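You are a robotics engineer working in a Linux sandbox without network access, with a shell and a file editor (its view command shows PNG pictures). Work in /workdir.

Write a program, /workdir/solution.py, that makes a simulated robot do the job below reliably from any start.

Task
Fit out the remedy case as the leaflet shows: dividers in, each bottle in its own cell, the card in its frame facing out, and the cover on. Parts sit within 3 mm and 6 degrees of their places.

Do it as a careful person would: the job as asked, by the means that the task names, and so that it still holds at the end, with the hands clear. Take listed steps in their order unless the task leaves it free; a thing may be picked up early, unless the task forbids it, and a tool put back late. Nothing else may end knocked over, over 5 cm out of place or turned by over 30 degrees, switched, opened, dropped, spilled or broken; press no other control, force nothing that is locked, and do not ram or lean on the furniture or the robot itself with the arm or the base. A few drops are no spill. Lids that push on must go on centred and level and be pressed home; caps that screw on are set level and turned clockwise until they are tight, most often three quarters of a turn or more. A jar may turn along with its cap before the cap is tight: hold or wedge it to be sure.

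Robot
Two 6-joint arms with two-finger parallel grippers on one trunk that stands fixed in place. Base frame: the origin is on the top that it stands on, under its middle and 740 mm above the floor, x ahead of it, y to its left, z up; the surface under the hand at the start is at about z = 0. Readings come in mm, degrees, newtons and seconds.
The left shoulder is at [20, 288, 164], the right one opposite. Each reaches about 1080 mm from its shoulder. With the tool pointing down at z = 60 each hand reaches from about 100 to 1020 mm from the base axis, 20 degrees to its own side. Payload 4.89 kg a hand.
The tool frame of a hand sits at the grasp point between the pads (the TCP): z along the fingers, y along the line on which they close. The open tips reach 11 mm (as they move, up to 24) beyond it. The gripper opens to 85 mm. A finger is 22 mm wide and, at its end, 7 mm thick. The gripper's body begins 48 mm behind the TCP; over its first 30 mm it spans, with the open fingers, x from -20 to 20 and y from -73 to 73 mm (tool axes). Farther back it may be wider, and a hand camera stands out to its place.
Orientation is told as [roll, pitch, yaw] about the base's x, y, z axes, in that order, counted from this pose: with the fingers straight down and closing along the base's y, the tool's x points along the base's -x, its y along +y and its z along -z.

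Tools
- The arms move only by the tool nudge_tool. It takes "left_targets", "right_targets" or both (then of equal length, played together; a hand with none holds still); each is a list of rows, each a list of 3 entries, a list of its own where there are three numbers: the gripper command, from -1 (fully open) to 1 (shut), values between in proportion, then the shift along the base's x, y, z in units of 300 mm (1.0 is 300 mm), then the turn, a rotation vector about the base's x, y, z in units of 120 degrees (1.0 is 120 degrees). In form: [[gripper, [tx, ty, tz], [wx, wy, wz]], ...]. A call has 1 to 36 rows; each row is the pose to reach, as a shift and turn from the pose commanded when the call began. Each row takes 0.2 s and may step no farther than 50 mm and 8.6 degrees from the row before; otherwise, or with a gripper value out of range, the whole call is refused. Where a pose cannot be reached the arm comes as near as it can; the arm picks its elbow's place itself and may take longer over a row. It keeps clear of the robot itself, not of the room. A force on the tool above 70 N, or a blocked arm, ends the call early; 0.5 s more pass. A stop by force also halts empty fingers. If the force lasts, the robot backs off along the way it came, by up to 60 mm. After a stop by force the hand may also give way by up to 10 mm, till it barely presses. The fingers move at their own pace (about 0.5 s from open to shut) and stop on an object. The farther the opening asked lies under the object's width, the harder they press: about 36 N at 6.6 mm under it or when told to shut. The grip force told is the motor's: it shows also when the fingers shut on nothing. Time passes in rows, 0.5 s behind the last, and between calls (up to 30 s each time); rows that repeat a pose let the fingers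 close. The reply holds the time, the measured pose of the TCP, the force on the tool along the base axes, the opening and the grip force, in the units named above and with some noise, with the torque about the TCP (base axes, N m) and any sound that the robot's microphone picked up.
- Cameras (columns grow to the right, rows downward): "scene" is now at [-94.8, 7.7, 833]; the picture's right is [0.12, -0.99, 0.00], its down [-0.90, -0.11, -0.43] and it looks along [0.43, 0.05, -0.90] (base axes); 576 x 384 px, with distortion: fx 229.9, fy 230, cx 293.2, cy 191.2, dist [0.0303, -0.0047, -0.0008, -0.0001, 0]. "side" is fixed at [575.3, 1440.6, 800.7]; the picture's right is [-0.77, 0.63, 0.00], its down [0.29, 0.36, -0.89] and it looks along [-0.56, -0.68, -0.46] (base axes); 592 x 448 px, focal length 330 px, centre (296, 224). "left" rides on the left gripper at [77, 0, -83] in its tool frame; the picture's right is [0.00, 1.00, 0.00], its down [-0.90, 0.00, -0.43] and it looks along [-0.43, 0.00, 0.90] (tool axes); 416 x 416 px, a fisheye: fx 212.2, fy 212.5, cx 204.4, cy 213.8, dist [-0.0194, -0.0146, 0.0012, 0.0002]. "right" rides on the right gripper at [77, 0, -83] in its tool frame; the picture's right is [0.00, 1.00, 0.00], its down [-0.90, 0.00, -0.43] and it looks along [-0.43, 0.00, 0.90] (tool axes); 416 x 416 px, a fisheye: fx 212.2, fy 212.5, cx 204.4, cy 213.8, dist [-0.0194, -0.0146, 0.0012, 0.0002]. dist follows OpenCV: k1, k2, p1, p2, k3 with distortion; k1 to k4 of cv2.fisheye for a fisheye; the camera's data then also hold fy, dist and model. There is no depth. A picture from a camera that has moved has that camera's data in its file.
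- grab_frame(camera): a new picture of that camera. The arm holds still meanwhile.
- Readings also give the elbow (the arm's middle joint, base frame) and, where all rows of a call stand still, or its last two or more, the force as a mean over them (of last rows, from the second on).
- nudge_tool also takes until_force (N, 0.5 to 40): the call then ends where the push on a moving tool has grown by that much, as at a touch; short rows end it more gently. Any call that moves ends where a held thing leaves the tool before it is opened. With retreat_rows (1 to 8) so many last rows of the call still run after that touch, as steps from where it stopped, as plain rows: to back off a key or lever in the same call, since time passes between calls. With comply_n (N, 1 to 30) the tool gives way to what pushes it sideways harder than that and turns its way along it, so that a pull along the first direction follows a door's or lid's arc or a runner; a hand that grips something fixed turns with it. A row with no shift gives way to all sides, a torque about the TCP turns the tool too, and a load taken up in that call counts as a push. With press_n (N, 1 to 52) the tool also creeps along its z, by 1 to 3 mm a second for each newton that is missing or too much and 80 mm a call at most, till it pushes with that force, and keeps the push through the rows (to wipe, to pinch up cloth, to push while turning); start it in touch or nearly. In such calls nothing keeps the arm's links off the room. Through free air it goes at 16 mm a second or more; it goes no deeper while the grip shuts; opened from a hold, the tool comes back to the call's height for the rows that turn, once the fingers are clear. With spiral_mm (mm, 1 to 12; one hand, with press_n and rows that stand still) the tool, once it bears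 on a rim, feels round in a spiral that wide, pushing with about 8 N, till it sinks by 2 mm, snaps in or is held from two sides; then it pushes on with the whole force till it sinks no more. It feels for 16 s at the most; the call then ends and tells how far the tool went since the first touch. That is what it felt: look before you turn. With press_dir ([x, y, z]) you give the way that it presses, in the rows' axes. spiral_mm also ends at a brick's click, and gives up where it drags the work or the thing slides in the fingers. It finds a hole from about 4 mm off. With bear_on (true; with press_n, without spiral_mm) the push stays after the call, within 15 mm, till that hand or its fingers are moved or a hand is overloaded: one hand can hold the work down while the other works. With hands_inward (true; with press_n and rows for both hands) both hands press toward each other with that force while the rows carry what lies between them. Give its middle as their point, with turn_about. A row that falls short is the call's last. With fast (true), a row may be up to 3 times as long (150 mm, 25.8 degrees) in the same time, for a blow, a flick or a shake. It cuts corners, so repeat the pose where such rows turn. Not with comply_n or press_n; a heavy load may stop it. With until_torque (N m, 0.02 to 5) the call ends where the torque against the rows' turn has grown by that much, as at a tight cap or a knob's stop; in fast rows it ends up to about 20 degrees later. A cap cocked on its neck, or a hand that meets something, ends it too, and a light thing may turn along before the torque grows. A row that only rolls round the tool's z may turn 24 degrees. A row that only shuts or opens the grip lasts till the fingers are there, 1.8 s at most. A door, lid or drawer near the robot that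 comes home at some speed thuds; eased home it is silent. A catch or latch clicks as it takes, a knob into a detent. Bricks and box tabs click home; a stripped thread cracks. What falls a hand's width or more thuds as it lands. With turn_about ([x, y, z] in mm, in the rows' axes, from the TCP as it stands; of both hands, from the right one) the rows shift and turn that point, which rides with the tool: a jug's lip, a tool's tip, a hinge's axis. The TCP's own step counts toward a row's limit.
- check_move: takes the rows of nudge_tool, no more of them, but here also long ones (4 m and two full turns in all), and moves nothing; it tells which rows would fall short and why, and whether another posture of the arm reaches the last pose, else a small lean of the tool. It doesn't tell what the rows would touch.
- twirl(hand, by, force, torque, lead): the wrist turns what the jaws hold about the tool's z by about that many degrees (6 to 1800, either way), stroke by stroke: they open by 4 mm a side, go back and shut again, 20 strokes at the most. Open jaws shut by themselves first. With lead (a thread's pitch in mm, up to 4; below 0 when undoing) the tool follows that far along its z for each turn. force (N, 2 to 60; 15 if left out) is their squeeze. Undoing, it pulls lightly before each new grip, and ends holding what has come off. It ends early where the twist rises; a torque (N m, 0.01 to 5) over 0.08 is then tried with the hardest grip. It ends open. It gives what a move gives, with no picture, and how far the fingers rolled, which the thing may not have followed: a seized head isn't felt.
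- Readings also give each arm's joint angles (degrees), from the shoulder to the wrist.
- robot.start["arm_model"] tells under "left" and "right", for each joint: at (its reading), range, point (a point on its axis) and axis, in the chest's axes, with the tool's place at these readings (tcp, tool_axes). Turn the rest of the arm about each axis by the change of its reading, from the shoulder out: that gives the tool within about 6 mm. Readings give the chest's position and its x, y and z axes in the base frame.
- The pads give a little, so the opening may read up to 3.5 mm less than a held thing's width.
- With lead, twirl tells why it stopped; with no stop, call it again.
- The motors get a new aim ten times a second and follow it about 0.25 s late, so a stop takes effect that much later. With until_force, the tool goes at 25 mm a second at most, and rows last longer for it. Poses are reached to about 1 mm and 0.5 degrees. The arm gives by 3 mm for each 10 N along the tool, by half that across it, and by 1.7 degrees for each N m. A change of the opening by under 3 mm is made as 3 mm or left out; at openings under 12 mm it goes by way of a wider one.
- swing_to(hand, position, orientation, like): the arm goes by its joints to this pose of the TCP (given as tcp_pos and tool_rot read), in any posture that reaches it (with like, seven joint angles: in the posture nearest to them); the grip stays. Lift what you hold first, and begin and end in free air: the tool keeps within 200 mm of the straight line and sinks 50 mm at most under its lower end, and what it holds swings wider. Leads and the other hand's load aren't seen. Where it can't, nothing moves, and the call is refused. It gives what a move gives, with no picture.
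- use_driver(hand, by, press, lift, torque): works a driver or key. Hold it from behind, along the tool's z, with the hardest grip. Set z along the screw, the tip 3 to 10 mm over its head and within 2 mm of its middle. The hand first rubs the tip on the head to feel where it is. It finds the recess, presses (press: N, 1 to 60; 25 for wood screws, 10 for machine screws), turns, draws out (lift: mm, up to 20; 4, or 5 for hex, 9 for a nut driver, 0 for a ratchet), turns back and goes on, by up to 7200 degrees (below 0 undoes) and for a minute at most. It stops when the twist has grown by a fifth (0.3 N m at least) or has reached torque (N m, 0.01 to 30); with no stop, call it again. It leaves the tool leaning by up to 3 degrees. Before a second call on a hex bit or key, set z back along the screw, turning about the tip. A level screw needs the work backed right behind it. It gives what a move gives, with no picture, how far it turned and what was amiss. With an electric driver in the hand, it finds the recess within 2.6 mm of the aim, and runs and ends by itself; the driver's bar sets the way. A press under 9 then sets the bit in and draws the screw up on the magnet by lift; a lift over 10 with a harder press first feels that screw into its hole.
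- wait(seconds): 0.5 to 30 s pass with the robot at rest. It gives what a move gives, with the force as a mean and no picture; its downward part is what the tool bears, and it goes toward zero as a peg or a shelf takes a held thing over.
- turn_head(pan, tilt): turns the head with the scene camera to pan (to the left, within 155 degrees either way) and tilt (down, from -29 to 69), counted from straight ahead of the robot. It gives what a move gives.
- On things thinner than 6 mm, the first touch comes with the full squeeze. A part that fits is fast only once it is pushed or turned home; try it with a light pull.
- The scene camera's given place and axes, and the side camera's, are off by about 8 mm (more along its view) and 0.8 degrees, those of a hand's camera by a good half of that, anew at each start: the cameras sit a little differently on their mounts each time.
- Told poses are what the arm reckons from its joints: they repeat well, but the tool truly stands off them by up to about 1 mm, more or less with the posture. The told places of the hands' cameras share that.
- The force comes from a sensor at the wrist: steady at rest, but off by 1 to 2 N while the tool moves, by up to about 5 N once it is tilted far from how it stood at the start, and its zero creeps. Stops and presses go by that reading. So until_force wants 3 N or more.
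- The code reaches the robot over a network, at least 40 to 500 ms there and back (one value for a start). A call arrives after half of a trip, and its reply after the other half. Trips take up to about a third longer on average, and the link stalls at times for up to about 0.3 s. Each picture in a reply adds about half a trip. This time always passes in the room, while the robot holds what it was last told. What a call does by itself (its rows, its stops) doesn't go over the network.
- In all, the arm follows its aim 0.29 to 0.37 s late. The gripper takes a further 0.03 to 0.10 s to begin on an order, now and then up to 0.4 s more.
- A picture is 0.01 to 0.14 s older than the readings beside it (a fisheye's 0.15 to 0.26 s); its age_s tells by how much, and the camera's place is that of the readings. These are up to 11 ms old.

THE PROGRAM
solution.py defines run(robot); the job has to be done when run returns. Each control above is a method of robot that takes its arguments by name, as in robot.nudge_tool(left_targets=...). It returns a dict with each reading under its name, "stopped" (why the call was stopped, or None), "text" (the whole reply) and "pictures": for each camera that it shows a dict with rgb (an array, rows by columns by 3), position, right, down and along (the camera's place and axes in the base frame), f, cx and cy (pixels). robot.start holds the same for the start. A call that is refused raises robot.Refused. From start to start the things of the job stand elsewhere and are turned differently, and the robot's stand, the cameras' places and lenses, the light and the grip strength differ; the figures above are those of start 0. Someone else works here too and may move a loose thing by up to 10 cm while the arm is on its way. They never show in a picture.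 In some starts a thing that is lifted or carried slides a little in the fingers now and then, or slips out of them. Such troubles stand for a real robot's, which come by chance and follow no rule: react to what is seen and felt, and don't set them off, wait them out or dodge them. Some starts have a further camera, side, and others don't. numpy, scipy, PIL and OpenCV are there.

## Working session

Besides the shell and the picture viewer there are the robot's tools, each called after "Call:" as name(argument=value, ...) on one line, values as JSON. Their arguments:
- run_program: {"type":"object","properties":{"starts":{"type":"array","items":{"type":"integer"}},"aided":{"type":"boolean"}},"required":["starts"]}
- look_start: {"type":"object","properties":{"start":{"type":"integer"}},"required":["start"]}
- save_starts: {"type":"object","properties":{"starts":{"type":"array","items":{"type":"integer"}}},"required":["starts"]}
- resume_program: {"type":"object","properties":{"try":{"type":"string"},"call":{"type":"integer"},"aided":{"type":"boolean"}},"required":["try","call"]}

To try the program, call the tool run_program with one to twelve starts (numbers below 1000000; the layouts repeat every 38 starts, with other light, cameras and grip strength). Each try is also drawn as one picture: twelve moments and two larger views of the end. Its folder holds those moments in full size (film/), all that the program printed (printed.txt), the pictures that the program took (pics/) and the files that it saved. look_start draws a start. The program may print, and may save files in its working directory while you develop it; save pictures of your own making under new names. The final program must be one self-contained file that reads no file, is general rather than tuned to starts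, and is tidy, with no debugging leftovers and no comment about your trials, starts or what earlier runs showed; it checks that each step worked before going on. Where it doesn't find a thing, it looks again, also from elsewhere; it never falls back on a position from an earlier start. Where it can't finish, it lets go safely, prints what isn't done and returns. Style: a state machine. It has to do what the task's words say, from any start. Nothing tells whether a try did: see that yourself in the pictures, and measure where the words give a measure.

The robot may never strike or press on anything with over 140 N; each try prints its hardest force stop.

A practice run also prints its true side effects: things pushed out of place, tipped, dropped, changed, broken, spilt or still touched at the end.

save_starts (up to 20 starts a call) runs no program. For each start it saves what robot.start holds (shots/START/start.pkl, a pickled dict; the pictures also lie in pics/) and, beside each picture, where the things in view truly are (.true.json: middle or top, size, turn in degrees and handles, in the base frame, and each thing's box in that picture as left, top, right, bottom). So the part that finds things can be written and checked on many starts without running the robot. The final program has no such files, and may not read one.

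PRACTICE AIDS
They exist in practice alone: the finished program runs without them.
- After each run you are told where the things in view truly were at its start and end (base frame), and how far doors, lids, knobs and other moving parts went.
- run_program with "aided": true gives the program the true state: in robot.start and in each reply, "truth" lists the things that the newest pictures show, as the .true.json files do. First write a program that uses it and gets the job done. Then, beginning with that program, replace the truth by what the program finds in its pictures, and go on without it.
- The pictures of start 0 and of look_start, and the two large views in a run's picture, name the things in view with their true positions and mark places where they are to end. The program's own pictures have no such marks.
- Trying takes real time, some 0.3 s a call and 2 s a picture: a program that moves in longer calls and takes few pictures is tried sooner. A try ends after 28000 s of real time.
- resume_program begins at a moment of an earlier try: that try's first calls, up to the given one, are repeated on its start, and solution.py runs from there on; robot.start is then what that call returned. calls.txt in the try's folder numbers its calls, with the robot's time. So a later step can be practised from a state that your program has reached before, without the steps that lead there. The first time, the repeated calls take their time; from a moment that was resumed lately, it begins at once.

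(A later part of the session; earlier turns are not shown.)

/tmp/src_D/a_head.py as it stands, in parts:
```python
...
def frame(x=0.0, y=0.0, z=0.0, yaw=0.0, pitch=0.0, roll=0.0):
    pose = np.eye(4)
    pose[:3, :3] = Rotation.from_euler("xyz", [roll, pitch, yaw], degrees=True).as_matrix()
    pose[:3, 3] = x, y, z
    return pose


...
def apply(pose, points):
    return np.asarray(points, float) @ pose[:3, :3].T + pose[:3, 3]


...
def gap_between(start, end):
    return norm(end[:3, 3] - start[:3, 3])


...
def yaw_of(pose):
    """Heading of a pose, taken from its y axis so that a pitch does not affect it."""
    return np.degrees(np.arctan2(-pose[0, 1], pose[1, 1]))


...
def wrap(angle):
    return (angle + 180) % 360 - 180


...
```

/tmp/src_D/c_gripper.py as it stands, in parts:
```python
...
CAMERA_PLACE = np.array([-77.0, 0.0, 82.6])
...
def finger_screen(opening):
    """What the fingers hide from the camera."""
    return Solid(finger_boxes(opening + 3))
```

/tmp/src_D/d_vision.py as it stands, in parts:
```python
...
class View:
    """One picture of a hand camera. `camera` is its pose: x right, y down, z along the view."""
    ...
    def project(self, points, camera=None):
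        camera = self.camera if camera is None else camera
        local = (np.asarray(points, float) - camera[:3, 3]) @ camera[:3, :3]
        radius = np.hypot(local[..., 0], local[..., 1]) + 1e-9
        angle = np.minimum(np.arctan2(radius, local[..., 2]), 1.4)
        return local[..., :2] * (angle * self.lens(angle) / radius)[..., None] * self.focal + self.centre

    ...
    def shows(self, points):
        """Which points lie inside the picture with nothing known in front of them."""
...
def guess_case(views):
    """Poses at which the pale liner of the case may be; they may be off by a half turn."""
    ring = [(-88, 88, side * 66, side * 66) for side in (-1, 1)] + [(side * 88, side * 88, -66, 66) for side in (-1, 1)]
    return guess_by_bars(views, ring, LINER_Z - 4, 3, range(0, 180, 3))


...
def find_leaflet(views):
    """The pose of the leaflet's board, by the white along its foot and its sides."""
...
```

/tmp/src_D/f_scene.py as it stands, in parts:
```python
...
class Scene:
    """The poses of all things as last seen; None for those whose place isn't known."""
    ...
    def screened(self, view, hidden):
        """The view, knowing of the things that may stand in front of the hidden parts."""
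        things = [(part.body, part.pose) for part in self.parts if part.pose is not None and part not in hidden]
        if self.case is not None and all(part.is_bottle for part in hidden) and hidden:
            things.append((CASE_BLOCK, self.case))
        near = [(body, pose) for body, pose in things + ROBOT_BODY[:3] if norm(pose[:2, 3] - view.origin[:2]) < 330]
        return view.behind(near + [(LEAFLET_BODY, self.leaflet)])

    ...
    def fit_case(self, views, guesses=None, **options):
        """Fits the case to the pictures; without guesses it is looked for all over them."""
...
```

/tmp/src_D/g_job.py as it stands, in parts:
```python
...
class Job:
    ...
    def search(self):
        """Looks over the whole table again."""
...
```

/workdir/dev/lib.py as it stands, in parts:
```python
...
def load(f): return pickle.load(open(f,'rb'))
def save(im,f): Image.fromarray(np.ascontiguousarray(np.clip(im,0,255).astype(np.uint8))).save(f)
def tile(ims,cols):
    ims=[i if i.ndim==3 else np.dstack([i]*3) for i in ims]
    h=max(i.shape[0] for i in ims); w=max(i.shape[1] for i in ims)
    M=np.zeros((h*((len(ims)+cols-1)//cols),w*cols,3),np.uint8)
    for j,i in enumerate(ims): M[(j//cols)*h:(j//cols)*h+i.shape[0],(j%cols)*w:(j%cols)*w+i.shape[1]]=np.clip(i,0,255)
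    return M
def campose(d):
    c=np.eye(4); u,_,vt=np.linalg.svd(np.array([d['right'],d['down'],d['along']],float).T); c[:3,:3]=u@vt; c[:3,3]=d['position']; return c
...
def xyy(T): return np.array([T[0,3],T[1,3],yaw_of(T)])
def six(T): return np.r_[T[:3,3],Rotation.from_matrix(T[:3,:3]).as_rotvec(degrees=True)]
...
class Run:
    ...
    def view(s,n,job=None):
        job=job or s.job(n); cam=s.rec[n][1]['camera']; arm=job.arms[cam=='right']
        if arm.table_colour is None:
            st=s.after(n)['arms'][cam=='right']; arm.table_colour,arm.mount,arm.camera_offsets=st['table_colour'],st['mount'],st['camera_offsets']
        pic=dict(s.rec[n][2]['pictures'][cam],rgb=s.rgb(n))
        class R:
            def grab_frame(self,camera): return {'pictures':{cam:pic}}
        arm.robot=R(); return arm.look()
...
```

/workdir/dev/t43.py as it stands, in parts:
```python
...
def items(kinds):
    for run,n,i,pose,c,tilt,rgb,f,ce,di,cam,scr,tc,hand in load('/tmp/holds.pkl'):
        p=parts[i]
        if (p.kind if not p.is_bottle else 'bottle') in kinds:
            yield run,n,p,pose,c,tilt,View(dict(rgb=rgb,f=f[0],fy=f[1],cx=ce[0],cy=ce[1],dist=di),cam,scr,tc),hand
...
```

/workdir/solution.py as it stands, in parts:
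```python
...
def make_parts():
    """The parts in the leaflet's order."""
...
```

View /workdir/runs/044_start2009/film.png

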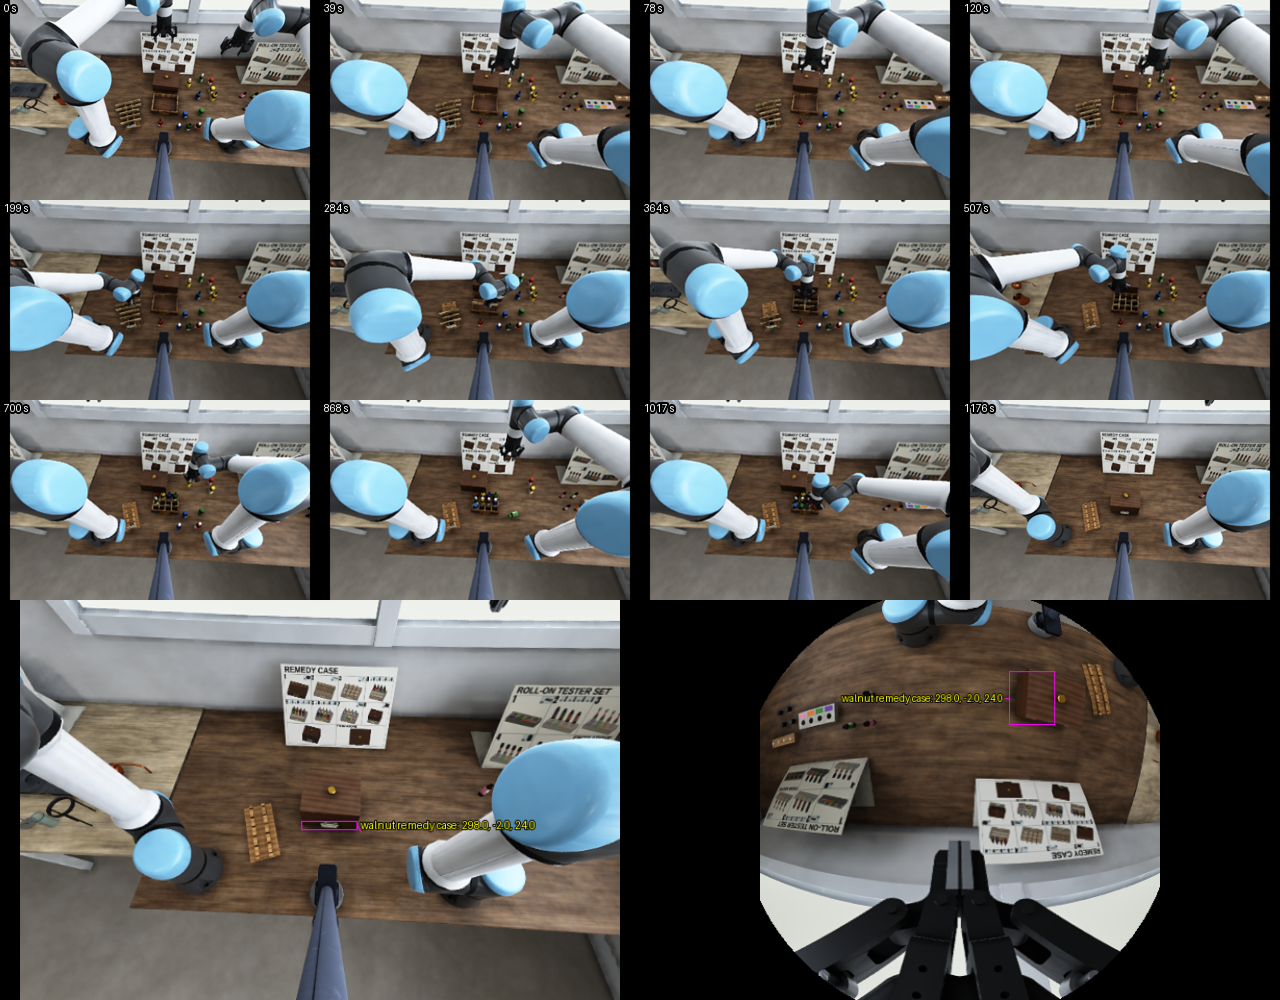

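```bash
cd /workdir; cat runs/044_start2000/pics/535_right.json | head -c 600; echo; cat > dev/t90.py <<'EOF'
from lib import *
import re
ends={2000:(301,-103,-89),2001:(309,34,-90),2002:(268,63,-95),2003:(223,39,-94),2004:(324,47,-87),2005:(280,12,-89),2006:(273,157,-177),2007:(211,77,85),2008:(303,59,-92),2009:(298,-2,-92),2010:(275,25,85),2011:(215,19,-23)}
cards=[];fin=[];insp=[]
for s,(x,y,yaw) in ends.items():
    d=f'/workdir/runs/044_start{s}'
    case=frame(x,y,0,yaw)@frame(0,4)
    pics=sorted(glob.glob(d+'/pics/*_*.png'),key=lambda f:int(os.path.basename(f).split('_')[0]))
    pics=[p for p in pics if re.search('left|right',p)]
    def vw(p):
        j=json.load(open(p[:-4]+'.json')); j['rgb']=np.array(Image.open(p).convert('RGB'))
        return View(j,campose(j),[],np.array([100,70,50.]))
    # the card seen from its front
    best=None
    for p in pics[-12:]:
        v=vw(p); o=apply(inv(case),v.origin)
        if o[1]<-120 and abs(o[0])<130 and v.shows(apply(case,[[0,-79,40]])).all(): best=v
    if best is not None:
        xs,zs=np.meshgrid(np.arange(-50,50,.4),np.arange(70,0,-.4))
        px=best.project(apply(case,np.stack([xs,0*xs-79.4,zs],-1))).astype(np.float32)
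        im=cv2.remap(best.rgb,px,None,cv2.INTER_CUBIC); im=np.clip(im*230/np.percentile(im,99),0,255).astype(np.uint8)
    else: im=np.zeros((175,250,3),np.uint8)
    cv2.putText(im,str(s),(2,14),0,.5,(255,255,0)); cards.append(im)
    f=np.array(Image.open(d+'/film.png').convert('RGB'))
    fin.append(cv2.resize(f[600:,:],(640,200),interpolation=cv2.INTER_AREA))
save(tile(cards,4),'/workdir/v/cards44.png'); save(tile(fin,2),'/workdir/v/fin44.png')
EOF
cd dev; python3 t90.py
```

```text
{"position": [240.2, -142.5, 236.6], "right": [-0.5383, 0.8427, 0.0022], "down": [0.7616, 0.4853, 0.4294], "along": [0.3608, 0.2328, -0.9032], "f": 212.2, "cx": 204.4, "cy": 213.8, "fy": 212.5, "dist": [-0.0194, -0.0146, 0.0012, 0.0002], "model": "fisheye", "age_s": 0.229}
```

View /workdir/v/cards44.png

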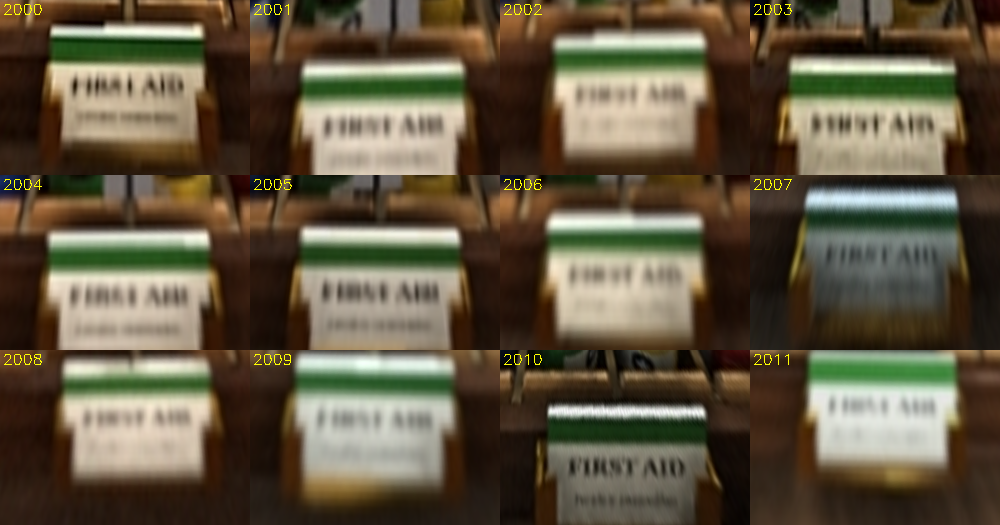

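View /workdir/v/fin44.png

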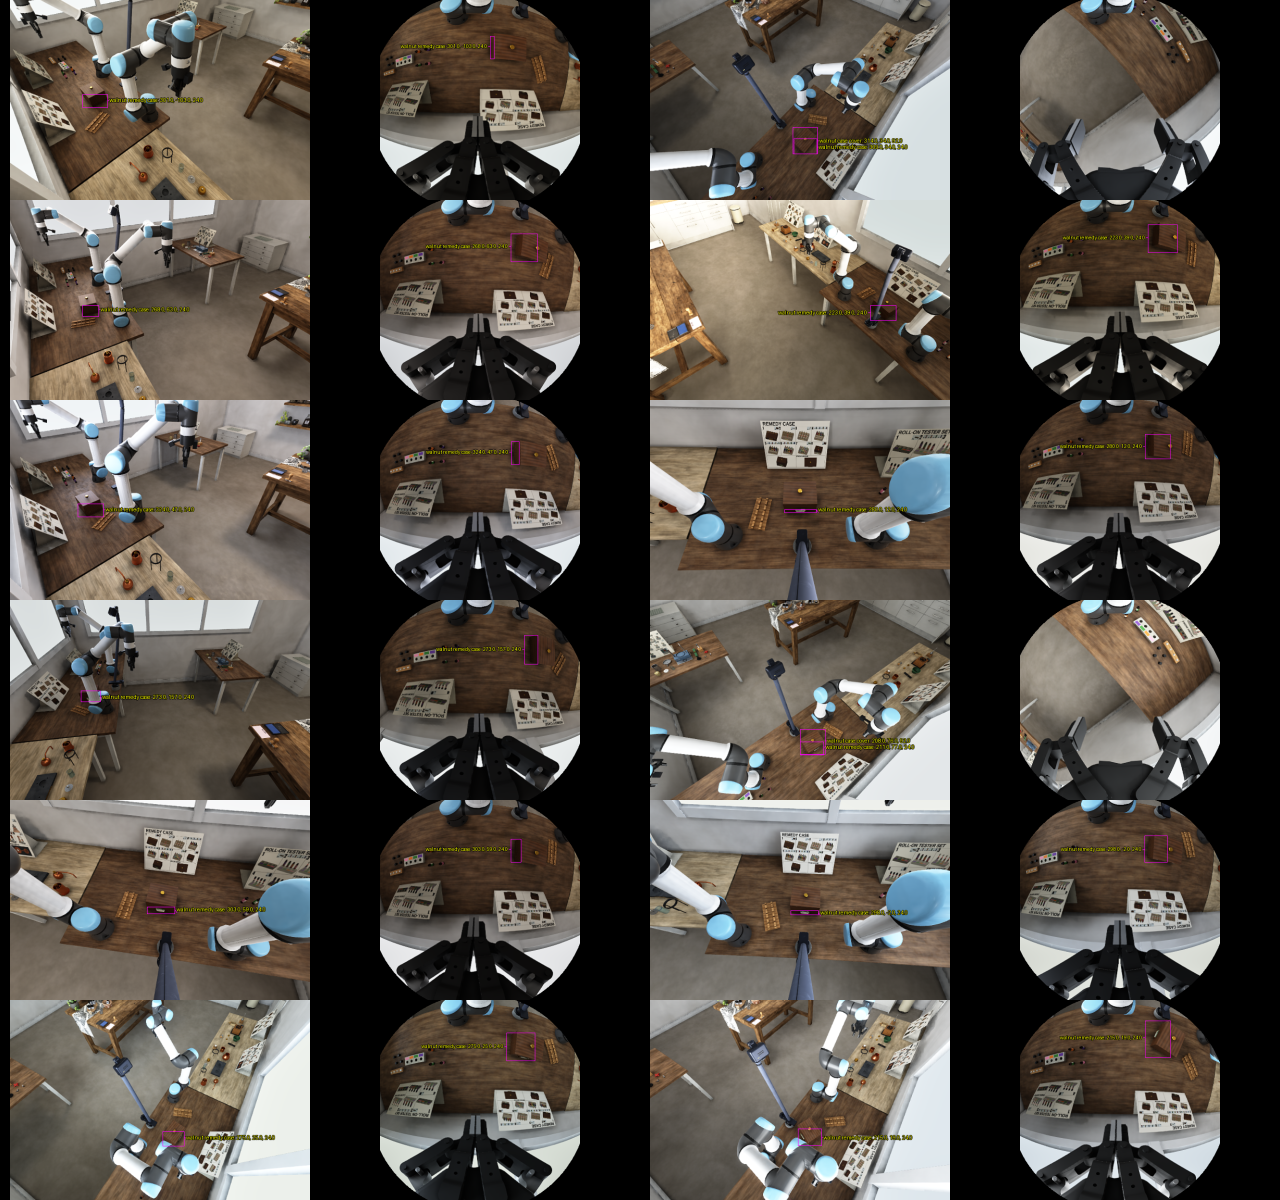

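```bash
cd /workdir; cat > dev/t91.py <<'EOF'
from lib import *
import re
# true end places as told by the run: case, five dividers, then bottles by (row, column)
E={2000:((301,-103,-89),[(283,-103),(327,-102),(305,-59),(306,-146),(305,-103)],[(347,-37),(349,-80),(349,-124),(349,-168),(305,-37),(305,-81),(306,-126),(306,-170),(261,-38),(261,-82)]),
2001:((309,34,-90),[(291,34),(335,35),(313,79),(314,-10),(313,35)],[None,(356,56),(356,12),(358,-31),(312,100),None,(313,13),None,(268,100),None,None,(269,-31)]),
2002:((268,63,-95),[(250,65),(294,61),(276,107),(268,19),(272,63)],[(321,125),(318,81),(314,37),(311,-7),(278,128),(274,85),(270,41),(266,-3),None,(229,89),(225,45)]),
2003:((223,39,-94),[(204,41),(248,37),(230,82),(223,-5),(226,39)],[(275,101),(271,58),(268,14),(266,-30),(231,105),(228,60),(224,16),(222,-27),(188,107),(183,64)]),
2004:((324,47,-87),[(306,46),(350,48),(326,91),(330,3),(328,47)],[(369,115),(371,71),(372,27),None,(324,113),(326,69),(328,24),(330,-19),(280,109),(282,66),(284,23)]),
2005:((280,12,-89),[(262,11),(306,12),(283,55),(285,-32),(284,11)],[(326,78),(326,34),(328,-10),(327,-53),(283,77),(283,34),(284,-11),(284,-54),(238,77),(238,33)]),
2006:((273,157,-177),[(272,175),(275,131),(317,156),(229,151),(273,154)],[(341,114),(297,111),(254,109),(210,107),(339,158),(296,154),(251,152),(208,149),(336,202),(293,199)]),
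2007:((211,77,85),[(230,75),(186,79),(204,33),(212,121),(207,77)],[(157,15),(161,59),None,None,(202,11),(205,56),(209,99),(213,142),(246,8),(250,51),None,(257,139)]),
2008:((303,59,-92),[(285,60),(329,58),(309,103),(306,15),(307,59)],[(353,124),(352,80),(350,36),(348,-8),(309,125),(307,81),(306,37),(304,-7),(265,127),(263,82)]),
2009:((298,-2,-92),[(280,-1),(324,-3),(304,42),(301,-46),(302,-2)],[(348,62),(347,18),(345,-26),(343,-70),(304,64),(303,19),(301,-24),(298,-69),(260,65),(258,20)]),
2010:((275,25,85),[(293,23),(249,27),(268,-19),(275,69),(271,25)],[(223,-38),(226,7),(230,50),(233,93),(265,-40),(268,3),(272,46),(277,90),(309,-45),(313,-1)]),
2011:((215,19,-23),[(208,2),(225,42),(176,39),(257,6),(217,23)],[(174,88),(213,71),(254,54),(295,38),(155,48),(196,31),(237,14),None,(138,6),(179,-10),(219,-27)])}
parts=make_parts(); tiles=[]
for s,(c,dv,bt) in E.items():
    case=frame(c[0],c[1],0,c[2])@frame(0,4)
    homes=np.array([(case@p.home)[:2,3] for p in parts[:17]])
    de=max(norm(homes[:5]-d,axis=1).min() for d in dv); be=max(norm(h-b) for h,b in zip(homes[5:],bt) if b)
    d=f'/workdir/runs/044_start{s}'
    pics=sorted(glob.glob(d+'/pics/*_*.png'),key=lambda f:int(os.path.basename(f).split('_')[0]))
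    pics=[p for p in pics if re.search('left|right',p) and not os.path.basename(p).startswith('000')]
    js=[json.load(open(p[:-4]+'.json')) for p in pics]
    high=[int(os.path.basename(p).split('_')[0]) for p,j in zip(pics,js) if j['position'][2]>375]
    print(s,'divider %.1f bottle %.1f'%(de,be),'pictures',len(pics),'overview pictures',len(high),high[8::8])
    k=[i for i,j in enumerate(js) if abs(j['position'][2]-272.6)<4 and norm(np.array(j['position'][:2])-case[:2,3])<30][-1]
    j=js[k]; j['rgb']=np.array(Image.open(pics[k]).convert('RGB')); v=View(j,campose(j),[],np.array([100,70,50.]))
    xs,ys=np.meshgrid(np.arange(-120,120,.8),np.arange(100,-100,-.8))
    im=cv2.remap(v.rgb,v.project(apply(case,np.stack([xs,ys,0*xs+65],-1))).astype(np.float32),None,cv2.INTER_CUBIC)
    im=np.clip(im*260/np.percentile(im,98),0,255).astype(np.uint8); cv2.putText(im,str(s),(2,14),0,.5,(255,255,0)); tiles.append(im)
save(tile(tiles,4),'/workdir/v/insp44.png')
EOF
cd dev; python3 t91.py; cd ..; cmp solution.py runs/044_start2000/solution.py && echo same
```

```text
2000 divider 1.0 bottle 1.2 pictures 106 overview pictures 8 []
2001 divider 1.0 bottle 1.4 pictures 100 overview pictures 8 []
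2002 divider 0.5 bottle 1.3 pictures 100 overview pictures 8 []
2003 divider 1.3 bottle 1.7 pictures 112 overview pictures 16 [76]
2004 divider 0.4 bottle 1.9 pictures 113 overview pictures 8 []
2005 divider 1.1 bottle 2.1 pictures 100 overview pictures 8 []
2006 divider 1.0 bottle 1.8 pictures 99 overview pictures 8 []
2007 divider 1.2 bottle 1.2 pictures 100 overview pictures 8 []
2008 divider 0.5 bottle 0.9 pictures 117 overview pictures 16 [500]
2009 divider 0.5 bottle 1.9 pictures 129 overview pictures 32 [40, 74, 469]
2010 divider 1.0 bottle 2.1 pictures 100 overview pictures 8 []
2011 divider 0.9 bottle 2.1 pictures 100 overview pictures 8 []
same
```

View /workdir/v/insp44.png

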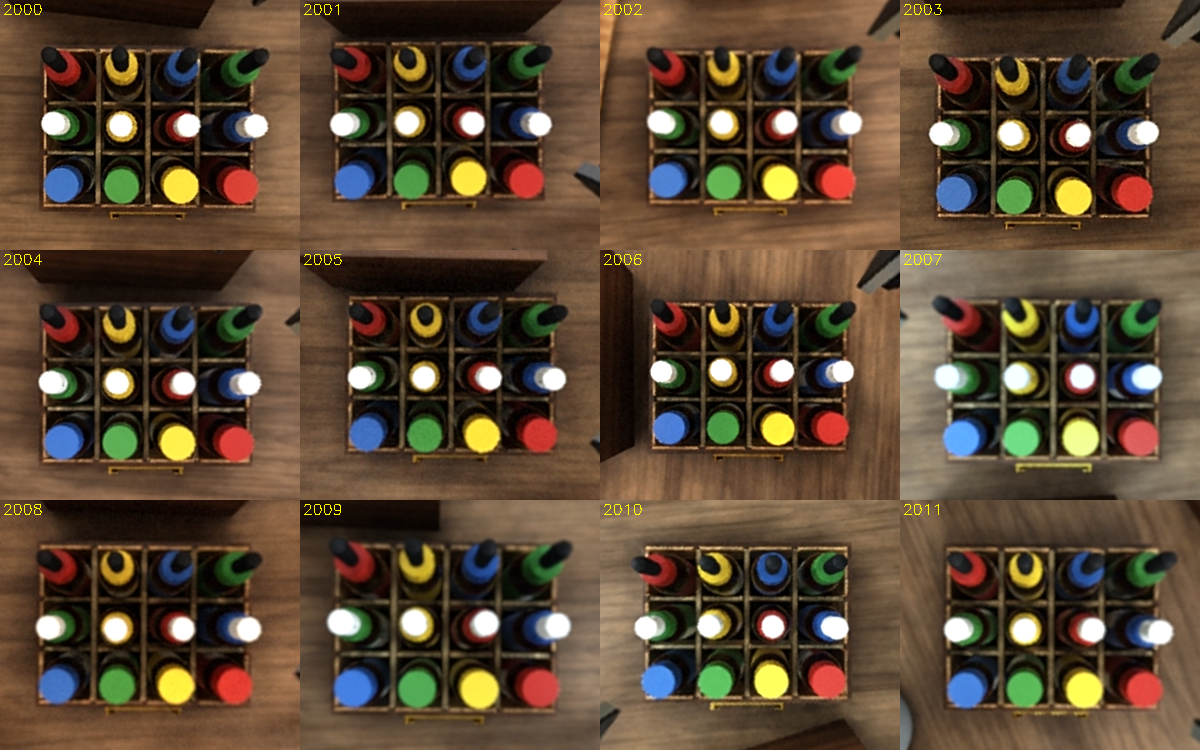

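```bash
cd /workdir; cat > dev/t92.py <<'EOF'
from lib import *
import re
s=sys.argv[1]; a,b=int(sys.argv[2]),int(sys.argv[3])
d=f'/workdir/runs/044_start{s}'
pics=sorted(glob.glob(d+'/pics/*_*.png'),key=lambda f:int(os.path.basename(f).split('_')[0]))
pics=[p for p in pics if a<=int(os.path.basename(p).split('_')[0])<=b]
ims=[]
for p in pics:
    j=json.load(open(p[:-4]+'.json')); print(os.path.basename(p)[:-4],np.round(j['position']).astype(int).tolist(),end=' | ')
    im=np.ascontiguousarray(np.rot90(np.array(Image.open(p).convert('RGB').resize((260,260))),2)); cv2.putText(im,os.path.basename(p)[:-4],(2,14),0,.5,(255,255,0)); ims.append(im)
if len(sys.argv)>4: save(tile(ims,6),'/workdir/v/'+sys.argv[4])
print()
EOF
cd dev; python3 t92.py 2009 1 130 s2009.png; echo; python3 t92.py 2003 50 130; echo;  python3 t92.py 2008 470 600; echo; python3 t92.py 2004 50 600; sed -n 20,80p ../runs/044_start2009/calls.txt | tr '\n' ';'
```

```text
006_left [270, 330, 425] | 009_left [393, 331, 383] | 013_left [394, 111, 383] | 016_left [268, 111, 425] | 022_right [268, -279, 424] | 026_right [393, -280, 383] | 029_right [392, -80, 382] | 033_right [268, -80, 425] | 040_left [269, 380, 425] | 043_left [394, 381, 383] | 047_left [394, 162, 384] | 050_left [269, 160, 425] | 056_right [269, -230, 425] | 060_right [393, -230, 383] | 063_right [392, -30, 383] | 067_right [268, -30, 425] | 074_left [269, 281, 425] | 077_left [394, 280, 383] | 081_left [394, 60, 384] | 084_left [269, 61, 426] | 090_right [269, -330, 425] | 094_right [393, -330, 382] | 097_right [393, -129, 382] | 101_right [268, -130, 425] | 105_right [291, 10, 238] | 109_right [288, -16, 312] | 112_right [314, -15, 238] | 119_left [311, 11, 238] | 122_left [286, 13, 313] | 126_left [288, -12, 238] | 

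052_left [243, 52, 238] | 055_left [218, 55, 313] | 059_left [219, 29, 238] | 064_left [370, 276, 272] | 069_left [370, 276, 154] | 076_left [269, 281, 426] | 080_left [394, 281, 383] | 083_left [394, 61, 383] | 086_left [269, 61, 424] | 092_right [268, -330, 425] | 095_right [393, -329, 382] | 099_right [393, -130, 382] | 102_right [268, -129, 424] | 107_right [365, 212, 242] | 110_right [310, 215, 243] | 114_right [420, 209, 242] | 119_right [364, 215, 124] | 123_right [245, -23, 248] | 129_right [245, -37, 170] | 

471_left [208, 51, 292] | 476_left [209, 52, 243] | 479_left [297, 46, 273] | 482_left [317, 73, 272] | 486_left [161, 344, 267] | 489_left [216, 341, 267] | 494_left [161, 344, 165] | 500_left [269, 281, 425] | 503_left [394, 280, 383] | 506_left [395, 60, 383] | 509_left [269, 61, 426] | 514_right [269, -330, 425] | 517_right [393, -329, 382] | 520_right [393, -130, 383] | 523_right [268, -130, 424] | 531_right [149, 222, 228] | 534_right [94, 226, 228] | 537_right [203, 217, 228] | 541_right [152, 221, 125] | 545_right [224, -29, 248] | 550_right [225, -31, 171] | 563_right [122, 65, 243] | 567_right [424, 20, 243] | 571_right [425, 20, 189] | 575_right [345, 82, 319] | 579_right [241, 20, 237] | 

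052_left [332, 66, 239] | 055_left [307, 65, 313] | 059_left [312, 39, 239] | 065_left [368, 365, 267] | 070_left [369, 365, 151] | 075_left [344, 69, 275] | 081_left [342, 84, 198] | 091_left [341, 81, 267] | 100_left [336, 347, 267] | 105_left [337, 347, 151] | 110_left [299, 65, 275] | 115_left [298, 79, 198] | 125_left [297, 78, 267] | 135_left [306, 329, 267] | 139_left [305, 329, 150] | 144_left [307, 49, 274] | 149_left [293, 48, 197] | 159_left [295, 46, 267] | 168_left [273, 312, 267] | 172_left [274, 312, 151] | 176_left [311, 6, 275] | 182_left [297, 3, 198] | 191_left [298, 2, 266] | 200_left [229, 318, 255] | 204_left [228, 319, 138] | 209_left [279, 90, 262] | 214_left [265, 90, 185] | 223_left [267, 88, 255] | 232_left [324, -28, 243] | 236_left [326, -30, 169] | 240_left [300, 151, 299] | 246_left [300, 150, 243] | 250_left [124, 31, 243] | 254_left [124, 31, 169] | 258_left [330, 137, 300] | 264_left [327, 136, 243] | 270_right [498, -224, 242] | 275_right [500, -225, 168] | 279_right [337, -41, 299] | 284_right [336, -42, 242] | 289_right [326, -181, 242] | 293_right [326, -181, 168] | 297_right [338, -85, 299] | 302_right [337, -85, 242] | 307_right [328, -322, 243] | 311_right [328, -322, 169] | 315_right [246, 110, 299] | 320_right [245, 108, 242] | 325_right [5, -260, 242] | 329_right [6, -261, 169] | 333_right [273, 11, 299] | 338_right [272, 12, 242] | 343_right [208, -127, 242] | 347_right [208, -127, 169] | 351_right [275, -33, 298] | 356_right [274, -33, 242] | 361_right [122, -253, 242] | 365_right [123, -252, 169] | 369_right [278, -76, 300] | 374_right [277, -77, 242] | 381_right [114, 47, 243] | 385_right [113, 46, 161] | 389_right [202, 107, 291] | 394_right [202, 104, 242] | 398_right [172, -243, 242] | 403_right [172, -244, 161] | 407_right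 [229, 8, 292] | 412_right [229, 9, 242] | 416_right [148, -194, 242] | 420_right [146, -194, 161] | 425_right [231, -34, 290] | 430_right [231, -35, 242] | 434_right [230, -190, 242] | 438_right [230, -190, 161] | 442_right [234, -79, 291] | 448_right [233, -79, 242] | 451_right [338, 35, 273] | 454_right [314, 59, 272] | 458_right [231, -79, 243] | 462_right [232, -79, 169] | 466_right [232, -78, 292] | 472_right [233, -80, 242] | 475_right [339, 35, 272] | 478_right [314, 58, 273] | 482_right [233, -81, 242] | 486_right [233, -80, 169] | 490_right [233, -80, 291] | 496_right [233, -79, 243] | 499_right [338, 36, 272] | 502_right [315, 58, 273] | 508_right [263, 183, 242] | 511_right [216, 156, 242] | 514_right [312, 210, 242] | 518_right [262, 182, 138] | 522_right [252, -34, 261] | 528_right [251, -34, 184] | 540_right [142, 39, 242] | 544_right [428, 2, 243] | 548_right [436, 31, 242] | 552_right [436, 30, 189] | 557_right [362, 71, 320] | 561_right [264, 2, 237] | 
20 23.6 s check_move;21 25.9 s nudge_tool;22 26.2 s grab_frame;23 26.5 s check_move;24 29.2 s nudge_tool;25 29.4 s grab_frame;26 29.8 s check_move;27 32.1 s nudge_tool;28 32.3 s grab_frame;29 39.5 s check_move;30 43.0 s nudge_tool;31 43.2 s check_move;32 46.4 s nudge_tool;33 46.6 s grab_frame;34 47.0 s check_move;35 49.3 s nudge_tool;36 49.5 s grab_frame;37 49.9 s check_move;38 52.7 s nudge_tool;39 52.9 s grab_frame;40 53.2 s check_move;41 55.5 s nudge_tool;42 55.7 s grab_frame;43 56.1 s check_move;44 59.4 s nudge_tool;45 59.7 s check_move;46 62.8 s nudge_tool;47 63.0 s grab_frame;48 63.4 s check_move;49 65.7 s nudge_tool;50 65.9 s grab_frame;51 66.2 s check_move;52 69.0 s nudge_tool;53 69.2 s grab_frame;54 69.6 s check_move;55 71.9 s nudge_tool;56 72.1 s grab_frame;57 78.2 s check_move;58 81.7 s nudge_tool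;59 82.0 s check_move;60 85.1 s nudge_tool;61 85.3 s grab_frame;62 85.6 s check_move;63 87.9 s nudge_tool;64 88.1 s grab_frame;65 88.5 s check_move;66 91.2 s nudge_tool;67 91.4 s grab_frame;68 91.8 s check_move;69 94.1 s nudge_tool;70 94.3 s grab_frame;71 94.7 s check_move;72 98.2 s nudge_tool;73 98.5 s check_move;74 101.6 s nudge_tool;75 101.8 s grab_frame;76 102.1 s check_move;77 104.4 s nudge_tool;78 104.7 s grab_frame;79 105.0 s check_move;80 107.7 s nudge_tool;
```

View /workdir/v/s2009.png

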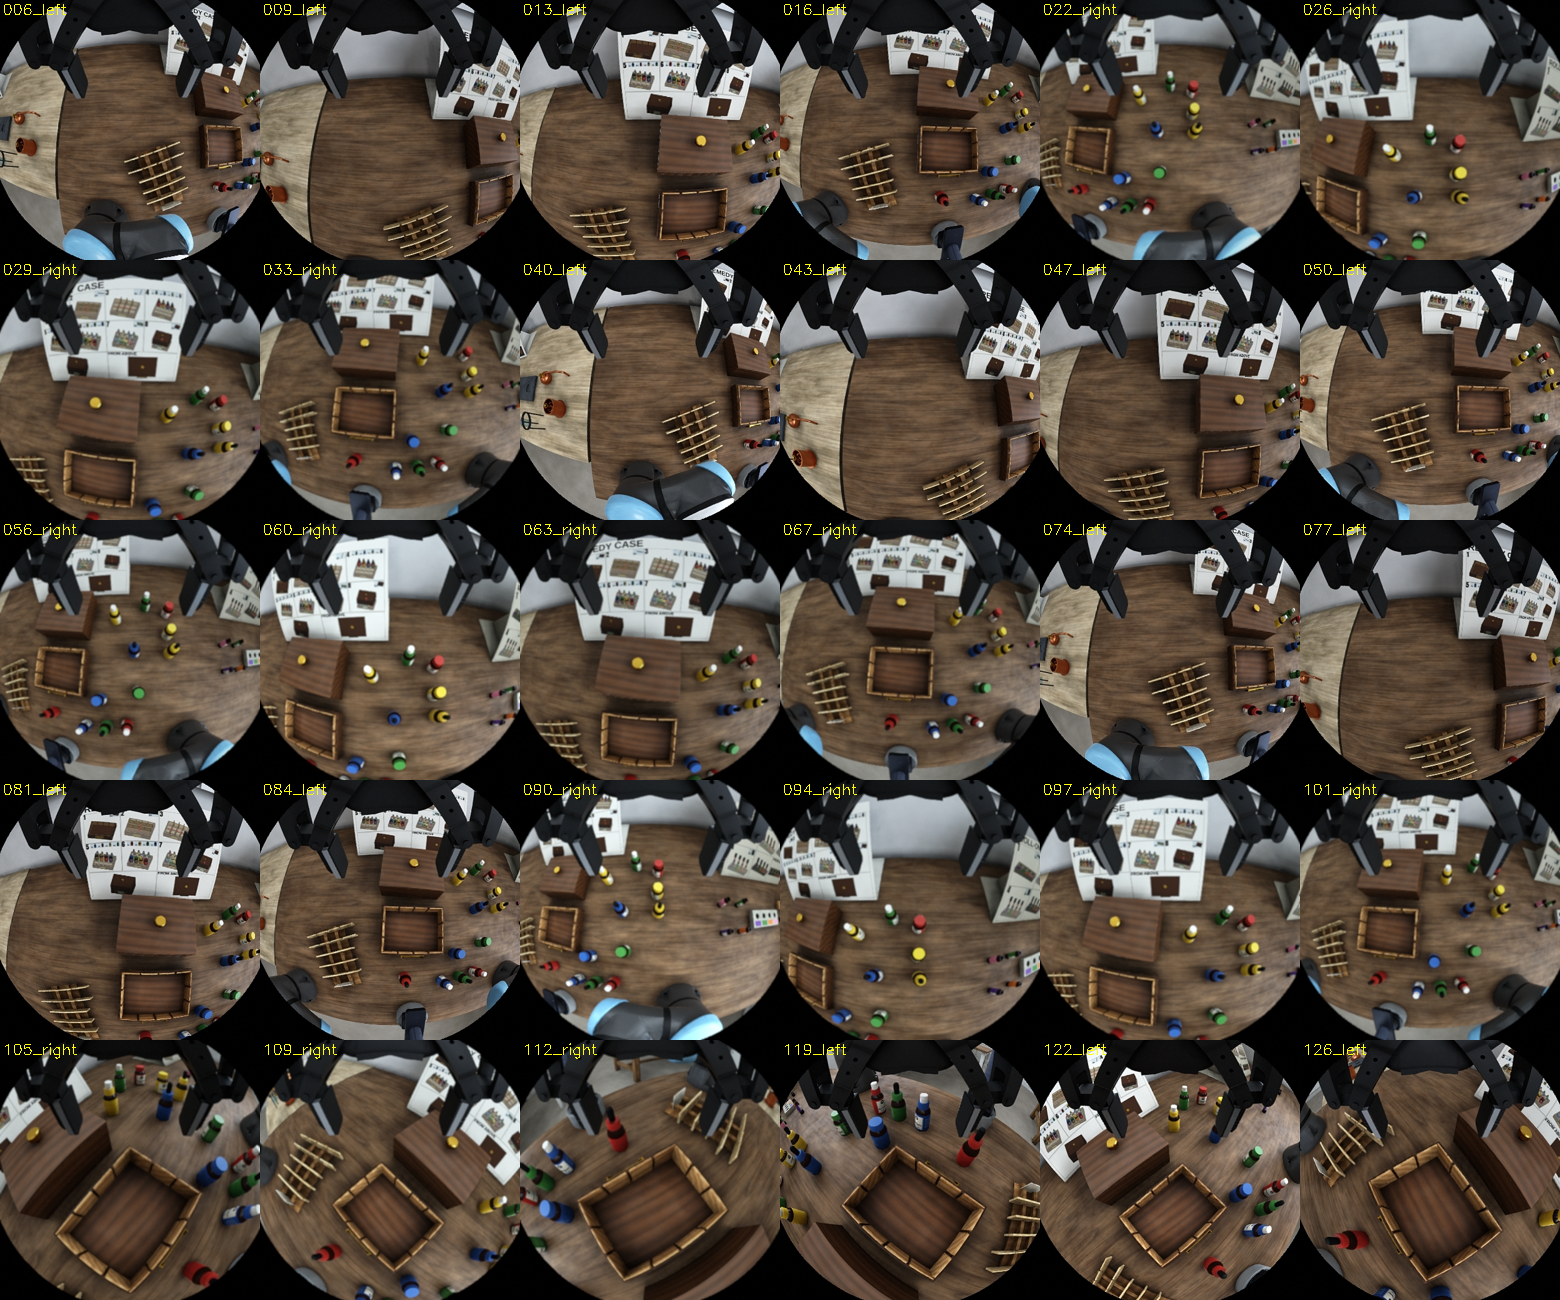

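```bash
cd /workdir; cat > dev/clean_views.py <<'EOF'
from lib import *
import re
def shots(run,a,b):
    d=f'/workdir/runs/{run}'
    pics=sorted(glob.glob(d+'/pics/*_*.png'),key=lambda f:int(os.path.basename(f).split('_')[0]))
    out=[]
    for p in pics:
        n=int(os.path.basename(p).split('_')[0])
        if not (a<=n<=b and n>0 and re.search('left|right',os.path.basename(p))): continue
        j=json.load(open(p[:-4]+'.json')); j['rgb']=np.array(Image.open(p).convert('RGB')); cam=campose(j)
        # the hand's axes from the camera's
        M=np.array([[0,0.9,0.43],[1,0,0],[0,0.43,-0.9]]); u,_,vt=np.linalg.svd(M); M=u@vt
        hand=np.eye(4); hand[:3,:3]=cam[:3,:3]@M.T; hand[:3,3]=cam[:3,3]-hand[:3,:3]@CAMERA_PLACE
        out.append(('left' if 'left' in os.path.basename(p) else 'right',j,cam,hand))
    return out
def views_of(sh,opening=85):
    tc={h:np.median([j['rgb'][40:220,90:326] for hh,j,_,_ in sh if hh==h],(0,1,2)) for h in ('left','right')}
    return [View(j,cam,[(finger_screen(opening),hand)],tc[h]) for h,j,cam,hand in sh]
EOF
cat > dev/t93.py <<'EOF'
from clean_views import *
for a,b in ((1,33),(34,67),(68,101)):
    vs=views_of(shots('044_start2009',a,b)); sc=Scene()
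    sc.leaflet=find_leaflet(vs); print('leaflet',six(sc.leaflet))
    gs=guess_case(vs); print([xyy(g) for g in gs])
    for g in gs:
        f=sc.fit_case(vs,[g]); print('  ',xyy(f.pose),round(f.quality,2),f.count)
    f=sc.fit_case(vs,[frame(298,2,0,-92)]); print('  true',xyy(f.pose),round(f.quality,2),f.count)
EOF
cd dev; python3 t93.py
```

```text
leaflet [592. -10.   0.   0.  28.   0.]
[array([ 645.3, -132.3,   90. ]), array([280.3, 642.7,  -0. ]), array([225.3, 197.7,  18. ])]
   [ 643.68 -133.94   88.26] 0.23 1159
   [279.27 643.86   1.22] 0.3 1105
   [225.93 195.92  18.61] 0.27 2884
  true [301.49  -4.17 -92.33] 0.36 3505
leaflet [592. -10.   0.   0.  28.   0.]
[array([218.4, 647.8,  -0. ]), array([ 645.9, -129.7,   90. ]), array([218.4, 652.8, 177. ])]
   [216.09 651.12  -0.33] 0.28 1152
   [ 643.69 -131.29   87.82] 0.26 1119
   [216.1  652.19 179.66] 0.31 1044
  true [301.39  -4.51 -92.23] 0.33 3469
leaflet [592. -10.   0.   0.  28.   0.]
[array([226., 195.,  18.]), array([298.5,  -5. ,  87. ]), array([ 646. , -137.5,   90. ])]
   [225.54 197.93  18.5 ] 0.26 2714
   [301.05  -4.72  87.48] 0.37 3531
   [ 644.08 -134.99   87.87] 0.21 1185
  true [301.34  -4.53 -92.47] 0.39 3508
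```

```bash
cd /workdir; cat > dev/t94.py <<'EOF'
from clean_views import *
for a,b in ((1,33),(34,67),(68,101)):
    vs=views_of(shots('044_start2009',a,b)); sc=Scene()
    sc.leaflet=find_leaflet(vs)
    vs=[sc.screened(v,[]) for v in vs]
    t=time.time(); print('all',[xyy(g).round() for g in guess_case(vs)],round(time.time()-t,1))
    print('L',[xyy(g).round() for g in guess_case(vs[:4])]); print('R',[xyy(g).round() for g in guess_case(vs[4:])])
    for name,sub in (('L',vs[:4]),('R',vs[4:])):
        f=sc.fit_case(sub,[frame(298,2,0,-92)]); print('  true',name,xyy(f.pose),round(f.quality,2),f.count)
        for g in guess_case(sub):
            f=sc.fit_case(sub,[g]); print('     ',name,xyy(f.pose),round(f.quality,2),f.count)
EOF
cd dev; python3 t94.py
```

```text
all [array([280., 643.,  -0.]), array([225., 198.,  18.]), array([200., 230., 108.])] 1.4
L [array([301.,  -7.,  87.]), array([278., -32.,  -0.]), array([201., 271.,  18.])]
R [array([293.,   5.,  87.]), array([273.,  35., 177.]), array([273.,  33.,  -0.])]
  true L [301.59  -5.49 -92.47] 0.61 1726
      L [301.31  -5.78  87.51] 0.55 1759
      L [278.75 -27.63  -2.05] 0.35 1628
      L [200.98 270.93  17.92] 0.32 1673
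  true R [291.96  11.39 -93.05] 0.38 1768
      R [291.52  11.63  86.99] 0.35 1796
      R [270.17  33.36 176.84] 0.24 1771
      R [270.2   33.72  -3.17] 0.25 1806
all [array([218., 648.,  -0.]), array([218., 653., 177.]), array([191., 670.,  90.])] 1.2
L [array([301.,  -7.,  87.]), array([219., 648.,  -0.]), array([279., -32., 177.])]
R [array([293.,   5.,  87.]), array([221., 195.,  18.]), array([273.,  33., 177.])]
  true L [301.66  -4.9  -92.25] 0.56 1584
      L [301.36  -4.9   87.66] 0.52 1615
      L [216.12 651.22  -0.35] 0.3 1095
      L [278.58 -29.42 178.17] 0.33 1557
  true R [291.46   9.2  -92.98] 0.37 1840
      R [290.95   9.39  87.04] 0.33 1869
      R [221.42 191.83  18.01] 0.18 1261
      R [269.78  31.77 177.04] 0.24 1765
all [array([226., 195.,  18.]), array([298.,  -5.,  87.]), array([426., 508.,  -0.])] 1.1
L [array([302.,  -5.,  87.]), array([226., 195.,  18.]), array([282.,  18., 177.])]
R [array([294.,   8.,  87.]), array([274.,  38., 177.]), array([274.,  38.,  -0.])]
  true L [301.41  -4.82 -92.46] 0.64 1713
      L [301.23  -4.85  87.52] 0.6 1744
      L [225.31 198.3   18.48] 0.32 1802
      L [280.5   20.06 177.49] 0.38 1754
  true R [292.05   5.82 -93.15] 0.36 1761
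      R [292.01  13.6   86.87] 0.33 1752
      R [270.76  36.76 176.33] 0.25 1651
      R [270.57  36.6   -3.37] 0.24 1684
```

```bash
cd /workdir; cat > dev/t95.py <<'EOF'
from clean_views import *
runs=sorted(os.path.basename(d) for p in ('034','035','036','038','043') for d in glob.glob(f'/workdir/runs/{p}_start*'))[int(sys.argv[1])::2]
for run in runs:
    r=Run(run); t=[x for x in r.rec[0][2]['truth'] if 'remedy case' in x['name']]
    if not t: t=[x for rec in r.rec[:40] if rec[2] and 'truth' in rec[2] for x in rec[2]['truth'] if 'remedy case' in x['name']]
    true=frame(*t[0]['centre'][:2],0,t[0]['yaw'])@frame(0,4)
    vs=views_of(shots(run,1,60)[:8]); sc=Scene(); sc.leaflet=find_leaflet(vs); out=[]
    for sub in (vs[:4],vs[4:]):
        f=sc.fit_case(sub); out.append((f.merit,gap_between(f.pose,true),abs(wrap(2*(yaw_of(f.pose)-yaw_of(true))))/2))
    best=max(out)
    print(run,' '.join('%.2f/%.0f/%.0f'%o for o in out),'' if best[1]<20 and best[2]<5 else 'WRONG',flush=True)
EOF
cd dev; python3 -c "import lib"; (OMP_NUM_THREADS=1 python3 t95.py 0 > /tmp/a0.txt 2>&1 &) ; sleep 3; OMP_NUM_THREADS=1 python3 t95.py 1 > /tmp/a1.txt 2>&1; sleep 5; paste /tmp/a0.txt /tmp/a1.txt
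```

```text
034_start62 0.66/7/1 0.70/1/0 	034_start65 0.74/2/1 0.60/8/0 
034_start66 0.47/10/0 0.59/3/1 	034_start67 0.64/10/0 0.75/6/0 
034_start68 0.47/6/0 0.83/6/0 	034_start69 0.68/6/0 0.79/1/0 
034_start70 0.77/5/0 0.77/8/0 	034_start71 0.73/4/0 0.81/9/1 
034_start72 0.81/3/0 0.86/5/0 	034_start73 0.40/8/0 0.56/10/1 
034_start74 0.76/7/0 0.77/7/0 	034_start75 0.70/9/0 0.44/8/0 
035_start76 0.72/6/1 0.73/3/0 	035_start77 0.74/2/0 0.73/4/0 
035_start78 0.80/5/0 0.79/7/0 	035_start79 0.75/8/0 0.63/7/0 
035_start80 0.69/1/0 0.62/2/0 	035_start81 0.76/4/0 0.69/2/1 
035_start82 0.71/3/1 0.71/5/1 	035_start83 0.71/2/0 0.67/5/0 
035_start84 0.75/3/0 0.69/5/0 	035_start85 0.72/8/0 0.74/8/0 
035_start86 0.62/3/0 0.63/5/0 	035_start87 0.41/8/0 0.59/3/0 
036_start88 0.62/8/0 0.50/7/0 	036_start89 0.48/5/0 0.72/9/0 
036_start90 0.65/9/1 0.82/6/0 	036_start91 0.61/10/0 0.70/5/0 
036_start92 0.85/1/0 0.65/4/0 	036_start93 0.47/7/1 0.76/3/0 
036_start94 0.47/1/0 0.79/4/1 	036_start95 0.63/5/1 0.74/10/0 
036_start96 0.64/3/0 0.74/8/0 	036_start97 0.42/7/0 0.49/7/0 
036_start98 0.69/7/0 0.62/6/1 	036_start99 0.43/10/0 0.68/1/0 
038_start100 0.61/15/0 0.52/12/1 	038_start101 0.65/9/0 0.54/4/0 
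038_start102 0.71/4/1 0.72/4/0 	038_start103 0.64/3/0 0.75/2/0 
038_start104 0.81/8/1 0.56/5/1 	038_start105 0.72/6/0 0.48/11/1 
038_start106 0.82/2/0 0.74/3/0 	038_start107 0.76/6/0 0.82/5/0 
038_start108 0.67/3/0 0.47/5/0 	038_start109 0.69/13/1 0.79/5/1 
038_start110 0.73/3/0 0.87/5/0 	038_start111 0.48/6/0 0.82/3/0 
043_start112 0.52/11/0 0.75/6/0 	043_start113 0.61/11/0 0.37/6/0 
043_start114 0.38/11/1 0.55/7/0 	043_start115 0.67/3/1 0.54/10/0 
043_start116 0.74/7/0 0.65/10/1 	043_start117 0.80/5/0 0.76/6/0 
043_start118 0.57/2/0 0.69/2/0 	043_start119 0.84/8/0 0.87/2/0 
```

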